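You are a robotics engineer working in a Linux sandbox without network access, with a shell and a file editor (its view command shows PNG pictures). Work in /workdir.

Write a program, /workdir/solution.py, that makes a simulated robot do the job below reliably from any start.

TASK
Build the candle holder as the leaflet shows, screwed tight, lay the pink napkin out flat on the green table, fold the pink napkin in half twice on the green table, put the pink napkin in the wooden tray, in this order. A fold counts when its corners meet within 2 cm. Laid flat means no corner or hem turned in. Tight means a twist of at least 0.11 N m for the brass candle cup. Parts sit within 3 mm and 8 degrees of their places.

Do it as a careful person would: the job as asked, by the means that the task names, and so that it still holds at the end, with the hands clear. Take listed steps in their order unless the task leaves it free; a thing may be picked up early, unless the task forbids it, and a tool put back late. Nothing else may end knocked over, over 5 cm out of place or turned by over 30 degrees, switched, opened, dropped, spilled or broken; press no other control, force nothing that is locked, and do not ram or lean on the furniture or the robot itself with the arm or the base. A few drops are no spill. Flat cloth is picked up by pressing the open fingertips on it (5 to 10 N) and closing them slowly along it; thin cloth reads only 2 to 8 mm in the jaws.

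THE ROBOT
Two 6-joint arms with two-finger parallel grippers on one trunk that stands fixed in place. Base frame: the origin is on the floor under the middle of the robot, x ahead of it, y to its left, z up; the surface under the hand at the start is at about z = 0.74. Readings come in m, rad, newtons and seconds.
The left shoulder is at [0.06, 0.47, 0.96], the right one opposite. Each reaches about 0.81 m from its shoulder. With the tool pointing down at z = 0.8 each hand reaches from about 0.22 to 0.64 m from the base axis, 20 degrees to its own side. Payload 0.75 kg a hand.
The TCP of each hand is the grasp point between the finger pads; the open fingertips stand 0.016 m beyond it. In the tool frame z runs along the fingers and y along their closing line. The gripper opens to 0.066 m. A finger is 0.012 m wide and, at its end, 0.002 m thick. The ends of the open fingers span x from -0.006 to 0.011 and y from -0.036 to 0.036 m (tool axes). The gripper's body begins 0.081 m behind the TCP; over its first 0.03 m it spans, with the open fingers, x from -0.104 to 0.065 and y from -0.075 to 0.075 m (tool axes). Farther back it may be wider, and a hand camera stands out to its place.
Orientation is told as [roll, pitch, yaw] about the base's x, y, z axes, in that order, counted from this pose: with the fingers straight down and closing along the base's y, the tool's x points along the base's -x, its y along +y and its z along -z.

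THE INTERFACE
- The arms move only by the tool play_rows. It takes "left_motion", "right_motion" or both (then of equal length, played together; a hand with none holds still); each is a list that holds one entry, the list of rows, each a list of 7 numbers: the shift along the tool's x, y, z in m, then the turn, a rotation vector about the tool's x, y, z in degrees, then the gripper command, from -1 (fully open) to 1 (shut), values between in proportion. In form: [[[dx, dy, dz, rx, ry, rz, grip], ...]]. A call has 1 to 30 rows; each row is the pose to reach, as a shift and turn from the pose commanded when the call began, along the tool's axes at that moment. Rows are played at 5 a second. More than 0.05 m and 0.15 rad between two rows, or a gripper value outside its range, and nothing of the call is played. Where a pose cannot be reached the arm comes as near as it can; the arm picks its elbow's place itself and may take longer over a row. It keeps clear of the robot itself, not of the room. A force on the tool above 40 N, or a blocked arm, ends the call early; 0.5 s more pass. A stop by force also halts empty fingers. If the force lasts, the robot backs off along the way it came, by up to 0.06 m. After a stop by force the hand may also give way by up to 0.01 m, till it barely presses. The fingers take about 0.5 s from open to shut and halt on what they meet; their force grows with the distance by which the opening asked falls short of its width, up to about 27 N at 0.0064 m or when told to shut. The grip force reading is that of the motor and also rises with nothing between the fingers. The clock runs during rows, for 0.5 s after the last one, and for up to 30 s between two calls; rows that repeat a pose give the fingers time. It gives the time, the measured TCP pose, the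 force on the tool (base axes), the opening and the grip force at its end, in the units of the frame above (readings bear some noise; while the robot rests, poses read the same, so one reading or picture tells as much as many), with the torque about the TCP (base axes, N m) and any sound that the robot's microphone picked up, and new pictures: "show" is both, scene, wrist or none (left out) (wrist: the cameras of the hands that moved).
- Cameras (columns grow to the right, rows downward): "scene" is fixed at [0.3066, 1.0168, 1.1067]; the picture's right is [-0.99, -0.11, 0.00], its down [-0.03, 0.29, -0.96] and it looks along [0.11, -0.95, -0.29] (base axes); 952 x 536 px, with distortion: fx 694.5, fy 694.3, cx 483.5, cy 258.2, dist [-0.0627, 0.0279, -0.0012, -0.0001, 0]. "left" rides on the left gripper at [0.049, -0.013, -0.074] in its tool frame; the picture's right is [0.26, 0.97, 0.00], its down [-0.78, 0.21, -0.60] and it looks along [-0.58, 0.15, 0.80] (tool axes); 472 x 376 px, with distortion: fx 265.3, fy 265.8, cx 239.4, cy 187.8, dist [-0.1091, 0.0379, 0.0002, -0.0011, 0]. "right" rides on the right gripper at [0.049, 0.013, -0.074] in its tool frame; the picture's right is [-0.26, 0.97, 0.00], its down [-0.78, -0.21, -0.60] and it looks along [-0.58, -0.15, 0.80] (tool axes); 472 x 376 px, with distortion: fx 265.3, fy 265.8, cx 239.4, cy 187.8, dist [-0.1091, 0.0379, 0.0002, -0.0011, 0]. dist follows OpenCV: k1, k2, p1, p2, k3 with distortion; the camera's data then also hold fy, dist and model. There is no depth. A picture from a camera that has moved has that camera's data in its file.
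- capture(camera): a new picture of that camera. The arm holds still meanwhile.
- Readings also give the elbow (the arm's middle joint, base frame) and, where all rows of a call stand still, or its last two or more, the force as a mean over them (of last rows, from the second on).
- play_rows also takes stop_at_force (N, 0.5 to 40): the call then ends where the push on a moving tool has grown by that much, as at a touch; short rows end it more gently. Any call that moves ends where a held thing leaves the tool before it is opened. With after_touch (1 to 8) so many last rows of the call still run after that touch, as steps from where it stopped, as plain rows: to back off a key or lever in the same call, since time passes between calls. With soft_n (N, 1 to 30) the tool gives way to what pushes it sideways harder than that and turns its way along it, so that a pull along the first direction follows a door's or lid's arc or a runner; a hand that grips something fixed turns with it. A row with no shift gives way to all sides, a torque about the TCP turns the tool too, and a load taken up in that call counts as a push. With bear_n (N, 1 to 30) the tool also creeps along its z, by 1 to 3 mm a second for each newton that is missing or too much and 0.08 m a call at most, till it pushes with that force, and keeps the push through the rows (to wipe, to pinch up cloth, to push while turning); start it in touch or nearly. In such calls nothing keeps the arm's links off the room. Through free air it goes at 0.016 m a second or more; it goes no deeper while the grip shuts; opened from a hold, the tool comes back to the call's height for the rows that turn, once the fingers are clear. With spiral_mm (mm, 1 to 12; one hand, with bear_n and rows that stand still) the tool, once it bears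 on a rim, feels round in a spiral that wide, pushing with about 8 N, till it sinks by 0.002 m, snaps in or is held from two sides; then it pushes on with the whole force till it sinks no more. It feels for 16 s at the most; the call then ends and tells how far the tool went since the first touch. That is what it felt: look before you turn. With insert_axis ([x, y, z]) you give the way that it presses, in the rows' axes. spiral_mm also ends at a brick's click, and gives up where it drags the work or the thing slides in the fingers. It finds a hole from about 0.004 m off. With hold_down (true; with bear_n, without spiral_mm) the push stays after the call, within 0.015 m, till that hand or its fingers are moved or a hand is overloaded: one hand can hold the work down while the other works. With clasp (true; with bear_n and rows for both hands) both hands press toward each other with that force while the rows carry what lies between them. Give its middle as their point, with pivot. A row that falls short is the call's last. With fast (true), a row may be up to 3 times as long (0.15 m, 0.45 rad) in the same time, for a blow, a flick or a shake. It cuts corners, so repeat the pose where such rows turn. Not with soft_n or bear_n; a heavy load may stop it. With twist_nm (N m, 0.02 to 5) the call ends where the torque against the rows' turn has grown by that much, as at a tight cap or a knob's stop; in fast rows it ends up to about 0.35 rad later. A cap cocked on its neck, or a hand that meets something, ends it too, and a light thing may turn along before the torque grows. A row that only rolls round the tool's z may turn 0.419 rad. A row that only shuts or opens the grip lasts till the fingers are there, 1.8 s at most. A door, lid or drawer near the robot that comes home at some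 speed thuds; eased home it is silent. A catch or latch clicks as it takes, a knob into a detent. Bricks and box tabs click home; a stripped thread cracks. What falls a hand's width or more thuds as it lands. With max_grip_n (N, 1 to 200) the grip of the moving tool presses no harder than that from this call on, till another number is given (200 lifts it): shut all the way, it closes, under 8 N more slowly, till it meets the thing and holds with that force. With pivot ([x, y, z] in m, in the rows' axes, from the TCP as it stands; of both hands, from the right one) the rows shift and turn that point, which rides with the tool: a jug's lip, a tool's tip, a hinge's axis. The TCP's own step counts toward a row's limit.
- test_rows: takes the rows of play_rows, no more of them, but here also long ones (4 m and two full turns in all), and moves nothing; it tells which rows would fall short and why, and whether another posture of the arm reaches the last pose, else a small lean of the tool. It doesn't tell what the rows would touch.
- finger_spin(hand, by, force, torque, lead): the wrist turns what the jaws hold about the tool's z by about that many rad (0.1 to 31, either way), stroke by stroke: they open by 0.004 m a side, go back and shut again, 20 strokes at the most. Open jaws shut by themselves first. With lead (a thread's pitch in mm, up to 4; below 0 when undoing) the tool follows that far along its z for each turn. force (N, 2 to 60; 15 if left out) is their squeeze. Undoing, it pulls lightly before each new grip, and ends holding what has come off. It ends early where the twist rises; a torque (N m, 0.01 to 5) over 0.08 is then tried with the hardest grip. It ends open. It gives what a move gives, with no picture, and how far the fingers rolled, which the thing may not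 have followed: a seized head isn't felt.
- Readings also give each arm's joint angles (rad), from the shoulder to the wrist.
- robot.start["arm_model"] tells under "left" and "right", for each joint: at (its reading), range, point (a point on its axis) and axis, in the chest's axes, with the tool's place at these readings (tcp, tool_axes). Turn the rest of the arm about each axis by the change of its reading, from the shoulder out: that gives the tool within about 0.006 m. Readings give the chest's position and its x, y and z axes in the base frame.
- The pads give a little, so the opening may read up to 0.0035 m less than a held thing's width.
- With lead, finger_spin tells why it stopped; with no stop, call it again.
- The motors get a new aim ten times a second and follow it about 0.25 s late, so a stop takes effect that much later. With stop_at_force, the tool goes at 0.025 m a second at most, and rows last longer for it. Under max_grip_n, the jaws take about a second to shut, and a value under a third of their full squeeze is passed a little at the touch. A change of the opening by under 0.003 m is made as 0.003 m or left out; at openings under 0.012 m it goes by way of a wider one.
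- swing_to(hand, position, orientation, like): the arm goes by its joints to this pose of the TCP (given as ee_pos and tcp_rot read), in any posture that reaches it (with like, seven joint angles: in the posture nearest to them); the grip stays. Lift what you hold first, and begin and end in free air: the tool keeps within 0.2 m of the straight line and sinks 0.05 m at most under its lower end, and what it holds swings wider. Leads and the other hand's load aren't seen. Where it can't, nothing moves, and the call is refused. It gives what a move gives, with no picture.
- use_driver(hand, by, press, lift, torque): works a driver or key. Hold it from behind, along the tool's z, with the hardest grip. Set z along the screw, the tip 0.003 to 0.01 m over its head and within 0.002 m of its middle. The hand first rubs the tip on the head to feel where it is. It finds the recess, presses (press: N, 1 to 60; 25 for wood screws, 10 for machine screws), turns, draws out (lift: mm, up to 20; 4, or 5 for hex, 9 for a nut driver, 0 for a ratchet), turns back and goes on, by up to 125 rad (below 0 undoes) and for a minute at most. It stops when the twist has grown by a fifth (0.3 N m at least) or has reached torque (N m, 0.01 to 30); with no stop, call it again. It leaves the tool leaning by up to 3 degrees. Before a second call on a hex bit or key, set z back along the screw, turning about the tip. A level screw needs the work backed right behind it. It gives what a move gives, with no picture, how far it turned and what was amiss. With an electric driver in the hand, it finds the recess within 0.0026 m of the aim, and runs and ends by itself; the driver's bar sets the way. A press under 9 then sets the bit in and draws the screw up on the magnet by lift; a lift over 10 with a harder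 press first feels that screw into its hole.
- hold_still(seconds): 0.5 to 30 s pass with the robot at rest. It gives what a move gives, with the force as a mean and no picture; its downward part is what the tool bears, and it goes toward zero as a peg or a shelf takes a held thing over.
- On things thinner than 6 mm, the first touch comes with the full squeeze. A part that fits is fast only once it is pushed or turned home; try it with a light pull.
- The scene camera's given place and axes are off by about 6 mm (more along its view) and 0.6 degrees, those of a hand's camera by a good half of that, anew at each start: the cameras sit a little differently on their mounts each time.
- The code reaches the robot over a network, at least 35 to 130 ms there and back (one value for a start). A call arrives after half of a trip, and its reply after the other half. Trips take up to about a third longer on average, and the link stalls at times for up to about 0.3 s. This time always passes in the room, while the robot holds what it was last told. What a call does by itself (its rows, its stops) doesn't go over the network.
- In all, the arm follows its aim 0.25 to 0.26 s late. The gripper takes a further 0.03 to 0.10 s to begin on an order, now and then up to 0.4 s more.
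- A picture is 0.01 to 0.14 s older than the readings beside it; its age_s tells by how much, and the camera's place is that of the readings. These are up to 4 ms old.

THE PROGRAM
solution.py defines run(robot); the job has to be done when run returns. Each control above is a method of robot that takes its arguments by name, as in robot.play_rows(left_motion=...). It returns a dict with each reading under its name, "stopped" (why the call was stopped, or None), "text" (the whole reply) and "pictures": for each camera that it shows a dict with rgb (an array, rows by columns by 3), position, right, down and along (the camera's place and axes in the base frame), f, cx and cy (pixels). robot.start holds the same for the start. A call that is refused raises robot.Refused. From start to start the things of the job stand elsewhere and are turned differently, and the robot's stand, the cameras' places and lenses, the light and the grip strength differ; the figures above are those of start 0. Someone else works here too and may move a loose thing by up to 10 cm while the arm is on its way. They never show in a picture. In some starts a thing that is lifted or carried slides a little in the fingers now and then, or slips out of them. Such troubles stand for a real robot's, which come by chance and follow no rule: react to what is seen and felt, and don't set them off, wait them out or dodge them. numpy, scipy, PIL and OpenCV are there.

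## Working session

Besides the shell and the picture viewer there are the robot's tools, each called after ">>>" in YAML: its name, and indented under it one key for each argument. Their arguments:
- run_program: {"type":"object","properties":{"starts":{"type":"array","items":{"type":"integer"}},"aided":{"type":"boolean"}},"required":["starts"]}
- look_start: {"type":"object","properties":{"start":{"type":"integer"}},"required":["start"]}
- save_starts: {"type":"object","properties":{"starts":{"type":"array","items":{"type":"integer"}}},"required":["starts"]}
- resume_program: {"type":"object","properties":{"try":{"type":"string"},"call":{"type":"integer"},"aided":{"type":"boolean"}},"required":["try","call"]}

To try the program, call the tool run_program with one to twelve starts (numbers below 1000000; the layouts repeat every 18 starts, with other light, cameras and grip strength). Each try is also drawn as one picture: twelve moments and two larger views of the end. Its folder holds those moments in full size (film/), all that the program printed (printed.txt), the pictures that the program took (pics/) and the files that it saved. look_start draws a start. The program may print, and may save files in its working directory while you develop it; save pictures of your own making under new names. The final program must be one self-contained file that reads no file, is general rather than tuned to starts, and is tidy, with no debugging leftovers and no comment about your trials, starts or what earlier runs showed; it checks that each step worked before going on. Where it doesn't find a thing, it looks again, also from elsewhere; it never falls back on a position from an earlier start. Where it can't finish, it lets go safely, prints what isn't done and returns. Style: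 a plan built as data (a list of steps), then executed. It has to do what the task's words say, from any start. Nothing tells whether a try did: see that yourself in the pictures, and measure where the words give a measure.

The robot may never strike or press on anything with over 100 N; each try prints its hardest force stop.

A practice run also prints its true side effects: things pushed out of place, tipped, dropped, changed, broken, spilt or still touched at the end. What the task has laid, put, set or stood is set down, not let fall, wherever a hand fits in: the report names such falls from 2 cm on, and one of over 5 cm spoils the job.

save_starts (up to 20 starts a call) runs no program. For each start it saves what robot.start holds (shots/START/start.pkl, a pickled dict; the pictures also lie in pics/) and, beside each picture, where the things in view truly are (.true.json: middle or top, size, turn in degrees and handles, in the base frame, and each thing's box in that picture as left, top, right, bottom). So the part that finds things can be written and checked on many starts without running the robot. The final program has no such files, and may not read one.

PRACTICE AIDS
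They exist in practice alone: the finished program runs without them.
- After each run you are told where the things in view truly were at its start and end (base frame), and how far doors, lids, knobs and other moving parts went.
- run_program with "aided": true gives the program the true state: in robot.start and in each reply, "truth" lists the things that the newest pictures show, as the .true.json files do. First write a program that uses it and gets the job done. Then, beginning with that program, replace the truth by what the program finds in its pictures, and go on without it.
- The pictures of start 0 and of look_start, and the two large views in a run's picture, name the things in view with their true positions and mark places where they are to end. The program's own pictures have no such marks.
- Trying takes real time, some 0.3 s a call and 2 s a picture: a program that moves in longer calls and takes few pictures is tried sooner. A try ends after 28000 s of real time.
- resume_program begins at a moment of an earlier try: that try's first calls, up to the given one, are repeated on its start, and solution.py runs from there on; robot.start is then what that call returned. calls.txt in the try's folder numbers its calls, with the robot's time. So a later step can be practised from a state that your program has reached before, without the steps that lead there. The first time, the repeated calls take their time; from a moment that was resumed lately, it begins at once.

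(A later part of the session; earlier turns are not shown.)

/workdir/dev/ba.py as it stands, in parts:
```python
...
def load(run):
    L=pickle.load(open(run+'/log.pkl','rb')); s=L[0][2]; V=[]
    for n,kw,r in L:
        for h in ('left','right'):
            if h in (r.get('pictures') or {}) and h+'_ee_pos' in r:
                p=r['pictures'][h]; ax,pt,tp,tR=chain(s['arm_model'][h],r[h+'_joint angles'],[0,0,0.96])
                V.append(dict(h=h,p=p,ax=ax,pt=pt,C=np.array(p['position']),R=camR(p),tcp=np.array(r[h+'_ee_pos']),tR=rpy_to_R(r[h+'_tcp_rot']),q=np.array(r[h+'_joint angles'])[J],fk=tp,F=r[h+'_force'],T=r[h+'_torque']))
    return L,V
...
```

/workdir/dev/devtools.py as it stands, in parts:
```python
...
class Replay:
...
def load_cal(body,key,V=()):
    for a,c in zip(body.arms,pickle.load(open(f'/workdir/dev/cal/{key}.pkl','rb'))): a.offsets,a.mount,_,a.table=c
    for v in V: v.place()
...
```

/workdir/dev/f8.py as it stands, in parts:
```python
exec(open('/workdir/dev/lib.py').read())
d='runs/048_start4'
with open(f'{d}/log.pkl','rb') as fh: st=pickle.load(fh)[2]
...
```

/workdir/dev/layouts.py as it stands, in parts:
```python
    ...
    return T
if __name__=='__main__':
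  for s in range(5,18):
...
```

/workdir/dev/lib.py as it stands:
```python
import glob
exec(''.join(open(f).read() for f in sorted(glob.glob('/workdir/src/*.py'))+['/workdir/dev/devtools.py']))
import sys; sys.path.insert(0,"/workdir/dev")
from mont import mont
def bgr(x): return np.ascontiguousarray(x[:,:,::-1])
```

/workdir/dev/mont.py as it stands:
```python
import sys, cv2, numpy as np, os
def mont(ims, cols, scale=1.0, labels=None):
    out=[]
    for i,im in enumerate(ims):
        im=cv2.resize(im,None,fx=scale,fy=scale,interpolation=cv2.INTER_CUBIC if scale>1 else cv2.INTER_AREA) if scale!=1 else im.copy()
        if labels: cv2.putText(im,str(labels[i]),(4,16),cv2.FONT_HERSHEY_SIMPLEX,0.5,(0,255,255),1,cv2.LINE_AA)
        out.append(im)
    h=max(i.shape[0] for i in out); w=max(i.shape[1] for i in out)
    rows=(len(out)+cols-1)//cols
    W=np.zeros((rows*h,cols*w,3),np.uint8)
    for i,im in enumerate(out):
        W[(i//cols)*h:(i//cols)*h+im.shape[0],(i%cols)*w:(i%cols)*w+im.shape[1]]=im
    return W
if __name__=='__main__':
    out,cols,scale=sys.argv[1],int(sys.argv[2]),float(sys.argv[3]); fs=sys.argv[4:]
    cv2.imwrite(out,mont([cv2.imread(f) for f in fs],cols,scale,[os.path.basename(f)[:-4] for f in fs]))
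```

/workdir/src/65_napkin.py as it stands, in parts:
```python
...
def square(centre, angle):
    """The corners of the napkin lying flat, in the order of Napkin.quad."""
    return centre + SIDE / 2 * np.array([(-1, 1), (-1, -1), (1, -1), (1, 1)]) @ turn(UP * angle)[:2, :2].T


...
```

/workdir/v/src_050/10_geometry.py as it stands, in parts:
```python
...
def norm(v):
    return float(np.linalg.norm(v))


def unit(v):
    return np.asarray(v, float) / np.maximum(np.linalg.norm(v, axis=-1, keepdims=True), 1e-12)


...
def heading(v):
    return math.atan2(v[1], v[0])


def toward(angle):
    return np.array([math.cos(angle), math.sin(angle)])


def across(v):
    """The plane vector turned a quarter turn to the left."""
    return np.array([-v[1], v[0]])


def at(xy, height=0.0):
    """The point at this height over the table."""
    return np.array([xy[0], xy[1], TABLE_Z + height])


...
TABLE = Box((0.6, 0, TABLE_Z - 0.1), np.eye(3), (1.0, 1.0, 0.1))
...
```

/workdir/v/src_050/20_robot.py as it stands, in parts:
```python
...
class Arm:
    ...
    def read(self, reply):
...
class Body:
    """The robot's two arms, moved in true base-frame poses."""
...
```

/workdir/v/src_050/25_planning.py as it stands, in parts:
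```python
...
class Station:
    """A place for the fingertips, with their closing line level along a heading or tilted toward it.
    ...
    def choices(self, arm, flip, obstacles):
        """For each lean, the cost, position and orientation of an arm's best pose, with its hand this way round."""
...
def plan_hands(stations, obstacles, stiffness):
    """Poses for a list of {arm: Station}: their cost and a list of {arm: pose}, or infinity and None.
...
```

```bash
cd /workdir && cat dev/f6.py; time python3 dev/f6.py 2>&1 | tail -22; cat src/10_geometry.py | sed -n 1,149p
```

```text
exec(open('/workdir/dev/lib.py').read())
for d in sorted(glob.glob('runs/038_start*')):
    key=d.split('start')[1]
    with open(f'{d}/log.pkl','rb') as fh: st=pickle.load(fh)[2]
    try:
        body=Body(Replay(st)); load_cal(body,key); room,b,f=dev_restore(body,sorted(glob.glob(d+'/state*.pkl'))[-1][5:])
    except Exception as e: print(d,e); continue
    t=time.time()
    try: f.choose_site()
    except Failed as e: print(e)
    print(d,len(room.built),room.places[FOOT].round(2),round(time.time()-t,1))
W site (array([0.4995, 0.    ]), 0.0)
runs/038_start10 6 [0.48 0.37] 0.9
W site (array([ 0.4245, -0.032 ]), -0.1)
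runs/038_start11 0 [0.44 0.36] 1.0
W site (array([0.3995, 0.096 ]), 0.0)
runs/038_start12 6 [0.33 0.52] 3.4
W site (array([0.412, 0.08 ]), 0.0)
runs/038_start13 6 [0.5  0.51] 2.5
W site (array([0.462, 0.016]), 0.0)
runs/038_start15 6 [0.35 0.49] 0.7
W site (array([0.412, 0.   ]), 0.0)
runs/038_start17 6 [0.39 0.43] 0.9
W site (array([0.412, 0.   ]), 0.0)
runs/038_start2 4 [0.46 0.47] 0.9
W site (array([0.462, 0.   ]), 0.0)
runs/038_start3 6 [0.36 0.37] 0.8
W site (array([0.462, 0.032]), -0.2)
runs/038_start4 4 [0.55 0.48] 0.6
W site (array([ 0.3995, -0.032 ]), 0.2)
runs/038_start6 6 [0.34 0.39] 0.7
W site (array([0.412, 0.   ]), 0.0)
runs/038_start8 6 [0.44 0.34] 0.9
import dataclasses
import functools
import itertools
import math

import cv2
import numpy as np

TABLE_Z = 0.74          # height of the table top
TIP = 0.016             # the fingertips stand this far beyond the TCP
OPENING = 0.066         # widest gap of the fingers
DOWN = np.diag([-1.0, 1.0, -1.0])
UP = np.array([0.0, 0.0, 1.0])


class Failed(Exception):
    """A step could not be done."""


class Again(Failed):
    """A step went wrong in a way that another try may mend."""


class Undone(Again):
    """What an earlier step did no longer holds."""


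# --------------------------------------------------------------------------------------------
# Geometry
# --------------------------------------------------------------------------------------------

def norm(v):
    return float(np.linalg.norm(v))


def unit(v):
    return np.asarray(v, float) / np.maximum(np.linalg.norm(v, axis=-1, keepdims=True), 1e-12)


def dot(a, b):
    return (a * b).sum(-1)


def turn(vector):
    """Rotation matrix of a rotation vector."""
    return cv2.Rodrigues(np.array(vector, float))[0]


def turn_of(matrix):
    """Rotation vector of a rotation matrix."""
    skew = np.array([matrix[2, 1] - matrix[1, 2], matrix[0, 2] - matrix[2, 0], matrix[1, 0] - matrix[0, 1]]) / 2
    cosine = (np.trace(matrix) - 1) / 2
    if cosine < -0.99:
        return cv2.Rodrigues(np.array(matrix))[0].ravel()
    return unit(skew) * math.atan2(norm(skew), cosine)


def wrap(angle):
    return (angle + math.pi) % (2 * math.pi) - math.pi


def heading(v):
    return math.atan2(v[1], v[0])


def toward(angle):
    return np.array([math.cos(angle), math.sin(angle)])


def across(v):
    """The plane vector turned a quarter turn to the left."""
    return np.array([-v[1], v[0]])


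def at(xy, height=0.0):
    """The point at this height over the table."""
    return np.array([xy[0], xy[1], TABLE_Z + height])


def attitude(yaw, lean=0.0):
    """Tool orientation: fingers down, closing across the heading yaw, their tips leaning out along it."""
    return turn(UP * yaw) @ turn([0, -lean, 0]) @ DOWN


def yaw_of(rot):
    return heading(rot[:2, 1]) - math.pi / 2


def between(a, b, share):
    """The pose a share of the way from pose a to pose b."""
    return a[0] + share * (b[0] - a[0]), turn(share * turn_of(b[1] @ a[1].T)) @ a[1]


def fit_rectangle(points):
    """The smallest rectangle round plane points: its centre, the heading nearest to x of a side, and its sizes."""
    centre, sizes, degrees = cv2.minAreaRect((1000 * points).astype(np.float32))
    quarters = round(degrees / 90)
    return np.array(centre) / 1000, math.radians(degrees - 90 * quarters), np.roll(sizes, quarters) / 1000


class Box:
    """A box, or an array of like boxes: the middle, the axes as columns, and the half sizes along them."""

    def __init__(self, middle, axes, half):
        self.middle, self.axes, self.half = np.array(middle, float), np.array(axes, float), np.array(half, float)

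    def gap(self, other):
        """The widest slab that fits between the two boxes; below zero where they overlap."""
        own, others = np.broadcast_arrays(self.axes, other.axes)
        a, b = np.swapaxes(own, -1, -2), np.swapaxes(others, -1, -2)
        mixed = np.cross(a[..., None, :], b[..., None, :, :]).reshape(*a.shape[:-2], 9, 3)
        normals = np.concatenate([a, b, mixed], -2)
        lengths = np.linalg.norm(normals, axis=-1)
        gaps = (np.abs(normals @ (other.middle - self.middle)[..., None])[..., 0]
                - np.abs(normals @ own) @ self.half - np.abs(normals @ others) @ other.half)
        return np.where(lengths > 1e-3, gaps / np.maximum(lengths, 1e-3), -1).max(-1)


def slab(centre, angle, half, height):
    """A box that stands on the table, with these half sizes along and across a heading."""
    return Box(at(centre, height / 2), turn(UP * angle), (*half, height / 2))


def hand_box(pose):
    """The gripper's body and wrist, with the TCP at this pose or these poses."""
    return Box(pose[0] + pose[1] @ [-0.0195, 0, -0.135], pose[1], [0.0845, 0.075, 0.06])


STAND = Box((-0.1, 0, 0.81), np.eye(3), (0.28, 0.7, 0.03))     # the slab that carries the arms
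TABLE = Box((0.6, 0, TABLE_Z - 0.1), np.eye(3), (1.0, 1.0, 0.1))


def raised(pose, height):
    return pose[0] + UP * height, pose[1]


def tipped(tip, rot):
    """The pose that has the fingertips over tip, with their lower edge at its height."""
    return tip - rot @ [0.003, 0, TIP] + 0.005 * np.abs(rot[..., 2, :1]) * UP, rot


def cheapest(cost, pos, rot, complaint):
    """The pose of least cost."""
    best = np.argmin(cost)
    if not np.isfinite(cost[best]):
        raise Failed(complaint)
    return pos[best], rot[best]


real	0m17.632s
user	0m17.501s
sys	0m0.091s
```

```bash
cd /workdir && cat > dev/k1.py <<'EOF'
exec(open('/workdir/dev/lib.py').read())
d='runs/048_start4'
with open(f'{d}/log.pkl','rb') as fh: st=pickle.load(fh)[2]
body=Body(Replay(st)); load_cal(body,'4'); L,R=body.arms
plan=lambda S,k=3:plan_hands(S,[TABLE],k)
def turning(holds,a=0.03,b=0.012,gap=0.04):
    """holds {arm:(start,target,side,phi,short,up)}"""
    out=[{} for _ in range(7)]
    for arm,(s,t,side,phi,short,up) in holds.items():
        way=unit(t-s); sg=np.sign(across(way)@side); c=heading(way)+sg*phi
        aa=a*math.cos(phi)+b*math.sin(phi); bb=b*math.cos(phi)+a*math.sin(phi)
        p=s+aa*way+bb*side; q=t-(aa+short)*way+bb*side; H=norm(q-p)/2
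        out[0][arm]=Station(at(p-gap/2*toward(c),0.001),c); out[1][arm]=Station(at(p,0.001),c)
        for k,sh in enumerate((0.2,0.4,0.6,0.8,1.0)):
            out[2+k][arm]=Station(at(p+sh*(q-p),max(0.006+up,H*(1-abs(2*sh-1)))),c-2*sg*phi*sh,0,min(0.9,0.45+sh))
    return out
def desc(c,p): return '   -      ' if not p else f"{c:4.2f}"+''.join(f" {math.acos(-p[-1][arm][1][2,2]):.1f}"[:4].replace('0.','.') for arm in (L,R))
if __name__=='__main__':
  for x in (0.41,0.46,0.5):
   for y in (-0.03,0.02,0.09):
    for ang in (-0.2,0,0.2):
        nl,nr,fr,fl=square(np.array([x,y]),ang); u=toward(ang); v=across(u); ml,mr=(nl+fl)/2,(nr+fr)/2; o=[]
        for phi in (0,0.4): o.append(desc(*plan(turning({L:(fl,nl,-v,phi,0,0),R:(fr,nr,v,phi,0,0)}))))
        o.append('|')
        for pk,pm,short,up in ((0,0,0.02,0.03),(0.4,0.4,0,0),(0.78,0.4,0,0),(0.78,0.4,0.02,0.03)):
            o.append(desc(*plan(turning({L:(nr,nl,u,pk,0,0),R:(mr,ml,-u,pm,short,up)}))))
        o.append('|')
        for pk,pm,short,up in ((0.4,0.4,0,0),(0.78,0.4,0.02,0.03)):
            o.append(desc(*plan(turning({R:(nl,nr,u,pk,0,0),L:(ml,mr,-u,pm,short,up)}))))
        print(x,f'{y:5.2f} {ang:4.1f}',*o)
EOF
time python3 dev/k1.py
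```

```text
0.41 -0.03 -0.2    -       0.15 .0 .1 |    -          -          -          -       |    -          -      
0.41 -0.03  0.0 0.08 .0 .0 0.06 .1 .2 |    -          -          -          -       |    -          -      
0.41 -0.03  0.2    -       0.08 .1 .0 |    -          -          -          -       |    -          -      
0.41  0.02 -0.2    -       0.08 .0 .1 |    -          -          -          -       |    -          -      
0.41  0.02  0.0 0.06 .0 .0 0.06 .2 .1 |    -          -          -          -       |    -          -      
0.41  0.02  0.2    -       0.11 .1 .0 |    -          -          -          -       |    -          -      
0.41  0.09 -0.2 0.08 .0 .2 0.06 .0 .1 |    -          -          -          -       |    -          -      
0.41  0.09  0.0 0.18 .0 .0 0.11 .2 .1 |    -          -          -          -       |    -          -      
0.41  0.09  0.2    -       0.34 .2 .1 |    -          -          -          -       |    -          -      
0.46 -0.03 -0.2    -          -       |    -          -          -          -       |    -          -      
0.46 -0.03  0.0    -       0.16 .1 .0 |    -          -          -          -       |    -          -      
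0.46 -0.03  0.2    -       0.25 .0 .1 |    -          -          -          -       |    -          -      
0.46  0.02 -0.2    -       0.29 .1 .0 |    -          -          -          -       |    -          -      
0.46  0.02  0.0    -       0.14 .0 .1 |    -          -          -          -       |    -          -      
0.46  0.02  0.2    -          -       |    -          -          -          -       |    -          -      
0.46  0.09 -0.2    -       0.17 .0 .1 |    -          -          -          -       |    -          -      
0.46  0.09  0.0    -       0.26 .0 .1 |    -          -          -          -       |    -          -      
0.46  0.09  0.2    -          -       |    -          -          -          -       |    -          -      
0.5 -0.03 -0.2    -          -       |    -          -          -          -       |    -          -      
0.5 -0.03  0.0    -       0.39 .1 .0 |    -          -          -          -       |    -          -      
0.5 -0.03  0.2    -          -       |    -          -          -          -       |    -          -      
0.5  0.02 -0.2    -          -       |    -          -          -          -       |    -          -      
0.5  0.02  0.0    -       0.36 .0 .1 |    -          -          -          -       |    -          -      
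0.5  0.02  0.2    -          -       |    -          -          -          -       |    -          -      
0.5  0.09 -0.2    -          -       |    -          -          -          -       |    -          -      
0.5  0.09  0.0    -          -       |    -          -          -          -       |    -          -      
0.5  0.09  0.2    -          -       |    -          -          -          -       |    -          -      
real	0m3.019s
user	0m3.067s
sys	0m0.036s
```

```bash
cd /workdir && cat > dev/k2.py <<'EOF'
__name__='x'
exec(open('/workdir/dev/k1.py').read())
ys=np.arange(0.25,-0.26,-0.05)
print('left hand; per cell: closing headings feasible (0,22,45,67,90,112,135,157 deg) level; then min tilt with any closing at h=6mm')
print('     ',*[f'{y:12.2f}' for y in ys])
for x in np.arange(0.7,0.22,-0.04):
    o=[]
    for y in ys:
        s=''
        for c in range(8):
            cost=min(Station(at((x,y),0.001),c*math.pi/8).choices(L,fl,[TABLE])[0].min() for fl in (1,-1))
            s+='.' if not np.isfinite(cost) else str(min(9,int(10*math.sqrt(cost))))
        o.append(f'{s:>12}')
    print(f'{x:5.2f}',*o)
EOF
python3 dev/k2.py; grep -o "green table top [^;]*" v/lay.txt | head -0; head -c 1500 v/lay.txt
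```

```text
left hand; per cell: closing headings feasible (0,22,45,67,90,112,135,157 deg) level; then min tilt with any closing at h=6mm
              0.25         0.20         0.15         0.10         0.05         0.00        -0.05        -0.10        -0.15        -0.20        -0.25
 0.70     ..6558..     ..767...     ..87....     ........     ........     ........     ........     ........     ........     ........     ........
 0.66     .43334..     .64446..     .8556...     ..77....     ........     ........     ........     ........     ........     ........     ........
 0.62     3211122.     532223..     .43345..     .6556...     .867....     ........     ........     ........     ........     ........     ........
 0.58     21000122     11111122     322222..     533346..     .5456...     .867....     ........     ........     ........     ........     ........
 0.54     11000122     11000122     11001122     221222..     43334...     .5558...     .878....     ........     ........     ........     ........
 0.50     11000122     11000122     10001122     10001122     222223.4     43345...     8556....     .88.....     ........     ........     ........
 0.46     11000122     11001122     10001122     10001122     10001221     22223..4     5444....     .668....     ........     ........     ........
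 0.42     11000122     10001122     10001122     10001222     10001221     11111232     33335..5     6556....     .88.....     ........     ........
 0.38     10001122     10001122     10001222     10001221     10001221     10011221     22223..2     4445...7     767.....     ........     ........
 0.34     10001122     10001122     10001221     10001221     10011221     00011221     11112321     3334...4     655.....     .8......     ........
 0.30     10001122     10001221     10001221     00011221     00011221     00011221     00011221     2223..53     54.....6     8.......     ........
 0.26     12211123     12211223     02211233     02211232     02211232     02212232     0..12232     1.....22     4......5     7.......     ........
0 front 0.225 ty -0.050 tray [0.403, -0.402] -85.0 nap [0.392, -0.111] foot(0.34,0.11) collar(0.31,0.32) ring(0.57,0.22) dish(0.55,0.34) candle(0.52,0.13) cup(0.46,0.31)
1 front 0.275 ty 0.000 tray [0.477, -0.329] -88.0 nap [0.471, -0.018] foot(0.54,0.14) collar(0.35,0.39) ring(0.49,0.28) dish(0.63,0.40) candle(0.41,0.24) cup(0.47,0.42)
2 front 0.225 ty 0.050 tray [0.39, -0.316] -90.0 nap [0.437, 0.021] foot(0.49,0.38) collar(0.33,0.38) ring(0.50,0.16) dish(0.33,0.21) candle(0.58,0.41) cup(0.55,0.52)
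3 front 0.275 ty -0.050 tray [0.429, -0.394] -101.0 nap [0.46, -0.018] foot(0.59,0.34) collar(0.45,0.23) ring(0.57,0.09) dish(0.45,0.10) candle(0.45,0.39) cup(0.46,0.33)
4 front 0.225 ty 0.050 tray [0.514, -0.271] -104.0 nap [0.377, 0.057] foot(0.45,0.24) collar(0.33,0.47) ring(0.46,0.46) dish(0.31,0.24) candle(0.47,0.38) cup(0.54,0.20)
5 front 0.275 ty 0.050 tray [0.567, -0.311] -89.0 nap [0.407, 0.047] foot(0.62,0.28) collar(0.50,0.44) ring(0.62,0.47) dish(0.52,0.17) candle(0.35,0.16) cup(0.32,0.27)
6 front 0.175 ty -0.050 tray [0.431, -0.39] -91.0 nap [0.427, -0.026] foot(0.39,0.25) collar(0.25,0.28) ring(0.47,0.06) dish(0.33,0.10) candle(0.48,0.17) cup(0.44,0.39)
7 front 0.275 ty 0.050 tray [0.449, -0.289] -95.0 nap [0.501, 0.007] foot(0.46,0.23) collar(0.39,0.47) ring(0.58,0.17) dish(0.33,0.19) candle(0.63,0.49) cup(0.42,0.37)
8 front 0.225 ty -0.100 tray [0.446, -0.436] -89.0 nap [0.396, -0.125] foot(0.46,0.06) collar(0.31,0.30) ring(0.56,0.30) dish(0.45,0.27) candle(0.33,0
```

```bash
cd /workdir && cat > dev/k3.py <<'EOF'
__name__='x'
exec(open('/workdir/dev/k1.py').read())
for x,y,ang in ((0.41,0.02,0),(0.41,0.04,-0.2),(0.46,0.04,-0.2)):
    nl,nr,fr,fl=square(np.array([x,y]),ang); u=toward(ang); v=across(u); ml,mr=(nl+fl)/2,(nr+fr)/2
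    S=turning({L:(nr,nl,u,0.78,0,0),R:(mr,ml,-u,0.4,0.02,0.03)})
    print(x,y,ang,[[bool(plan([{a:s[a] for a in arms}])[1]) for s in S] for arms in ([L],[R],[L,R])])
print('strip scan: travel heading, centre; best over hand assignment')
XY=[(x,y) for x in (0.38,0.42,0.46,0.5) for y in (-0.05,0,0.05)]
print(XY)
for phi in (0,0.3,0.6):
  for th in (1.57,1.8,2.0,2.2,2.4,2.6,2.8,3.14, 0,0.35,0.55,0.75,0.95,1.15):
    o=[]
    for c in XY:
        c=np.array(c); w=toward(th); s=across(w); best=(math.inf,None)
        for A,B in ((L,R),(R,L)):
            r=plan(turning({A:(c-0.16*w+0.08*s,c+0.16*w+0.08*s,-s,phi,0,0),B:(c-0.16*w-0.08*s,c+0.16*w-0.08*s,s,phi,0,0)}))
            if r[0]<best[0]: best=r
        o.append(f'{best[0]:5.2f}' if best[1] else '  -  ')
    print(phi,f'{th:4.2f}',*o)
EOF
time python3 dev/k3.py
```

```text
0.41 0.02 0 [[False, False, True, True, True, True, True], [True, True, True, True, True, True, True], [False, False, True, True, True, True, False]]
0.41 0.04 -0.2 [[False, False, True, True, True, True, True], [True, True, True, True, True, True, True], [False, False, True, True, True, True, False]]
0.46 0.04 -0.2 [[True, True, True, True, True, True, True], [True, True, True, True, True, True, True], [False, False, True, True, True, True, True]]
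strip scan: travel heading, centre; best over hand assignment
[(0.38, -0.05), (0.38, 0), (0.38, 0.05), (0.42, -0.05), (0.42, 0), (0.42, 0.05), (0.46, -0.05), (0.46, 0), (0.46, 0.05), (0.5, -0.05), (0.5, 0), (0.5, 0.05)]
0 1.57   -     -     -     -     -     -     -     -     -     -     -     -  
0 1.80   -     -     -     -     -     -     -     -     -     -     -     -  
0 2.00   -     -     -     -     -     -     -     -     -     -     -     -  
0 2.20   -     -     -     -     -     -     -     -     -     -     -     -  
0 2.40   -     -     -     -     -     -     -     -     -     -     -     -  
0 2.60   -     -     -     -     -     -     -     -     -     -     -     -  
0 2.80   -     -     -     -     -     -     -     -     -     -     -     -  
0 3.14  0.35  0.33  0.35   -    0.47   -     -     -     -     -     -     -  
0 0.00   -     -     -    0.33  0.33  0.33  0.37  0.36  0.37   -    0.47   -  
0 0.35   -     -     -     -     -     -    0.29  0.36   -    0.38   -     -  
0 0.55   -     -     -     -     -     -    0.32   -     -     -     -     -  
0 0.75   -     -     -     -     -     -    0.38   -     -     -     -     -  
0 0.95   -     -     -     -     -     -    0.49   -     -     -     -     -  
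0 1.15   -     -     -     -     -     -     -     -     -     -     -     -  
0.3 1.57   -     -     -     -     -     -     -     -     -     -     -     -  
0.3 1.80   -     -     -     -     -     -     -     -     -     -     -     -  
0.3 2.00   -     -     -     -     -     -     -     -     -     -     -     -  
0.3 2.20   -     -     -     -     -     -     -     -     -     -     -     -  
0.3 2.40   -     -     -     -     -     -     -     -     -     -     -     -  
0.3 2.60   -     -     -     -     -     -     -     -     -     -     -     -  
0.3 2.80   -     -    0.56   -     -     -     -     -     -     -     -     -  
0.3 3.14  0.51  0.51  0.51  0.54  0.51  0.54   -    0.95   -     -     -     -  
0.3 0.00   -     -     -    0.48  0.48  0.48  0.53  0.50  0.53   -    0.58   -  
0.3 0.35   -     -     -    0.57  0.59  0.90  0.50  0.59   -    0.59   -     -  
0.3 0.55   -     -     -     -     -     -    0.51   -     -    0.68   -     -  
0.3 0.75   -     -     -     -     -     -    0.61   -     -     -     -     -  
0.3 0.95   -     -     -     -     -     -    0.67   -     -     -     -     -  
0.3 1.15   -     -     -     -     -     -     -     -     -     -     -     -  
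0.6 1.57   -     -     -     -     -     -     -     -     -     -     -     -  
0.6 1.80   -     -     -     -     -     -     -     -     -     -     -     -  
0.6 2.00   -     -     -     -     -     -     -     -     -     -     -     -  
0.6 2.20   -     -     -     -     -     -     -     -     -     -     -     -  
0.6 2.40   -     -     -     -     -     -     -     -     -     -     -     -  
0.6 2.60   -     -     -     -     -     -     -     -     -     -     -     -  
0.6 2.80   -     -     -     -     -     -     -     -     -     -     -     -  
0.6 3.14   -     -     -    0.79  0.81  0.78  0.83  0.82  0.80   -    1.38   -  
0.6 0.00  0.80  0.83  0.80  0.78  0.81  0.78  0.81  0.81  0.81   -    0.85   -  
0.6 0.35   -     -     -    0.74  0.76  0.90  0.74  0.94   -     -     -     -  
0.6 0.55   -     -     -    0.72   -     -     -     -     -     -     -     -  
0.6 0.75   -     -     -     -     -     -    0.98   -     -     -     -     -  
0.6 0.95   -     -     -     -     -     -     -     -     -     -     -     -  
0.6 1.15   -     -     -     -     -     -     -     -     -     -     -     -  
real	0m13.036s
user	0m13.059s
sys	0m0.034s
```

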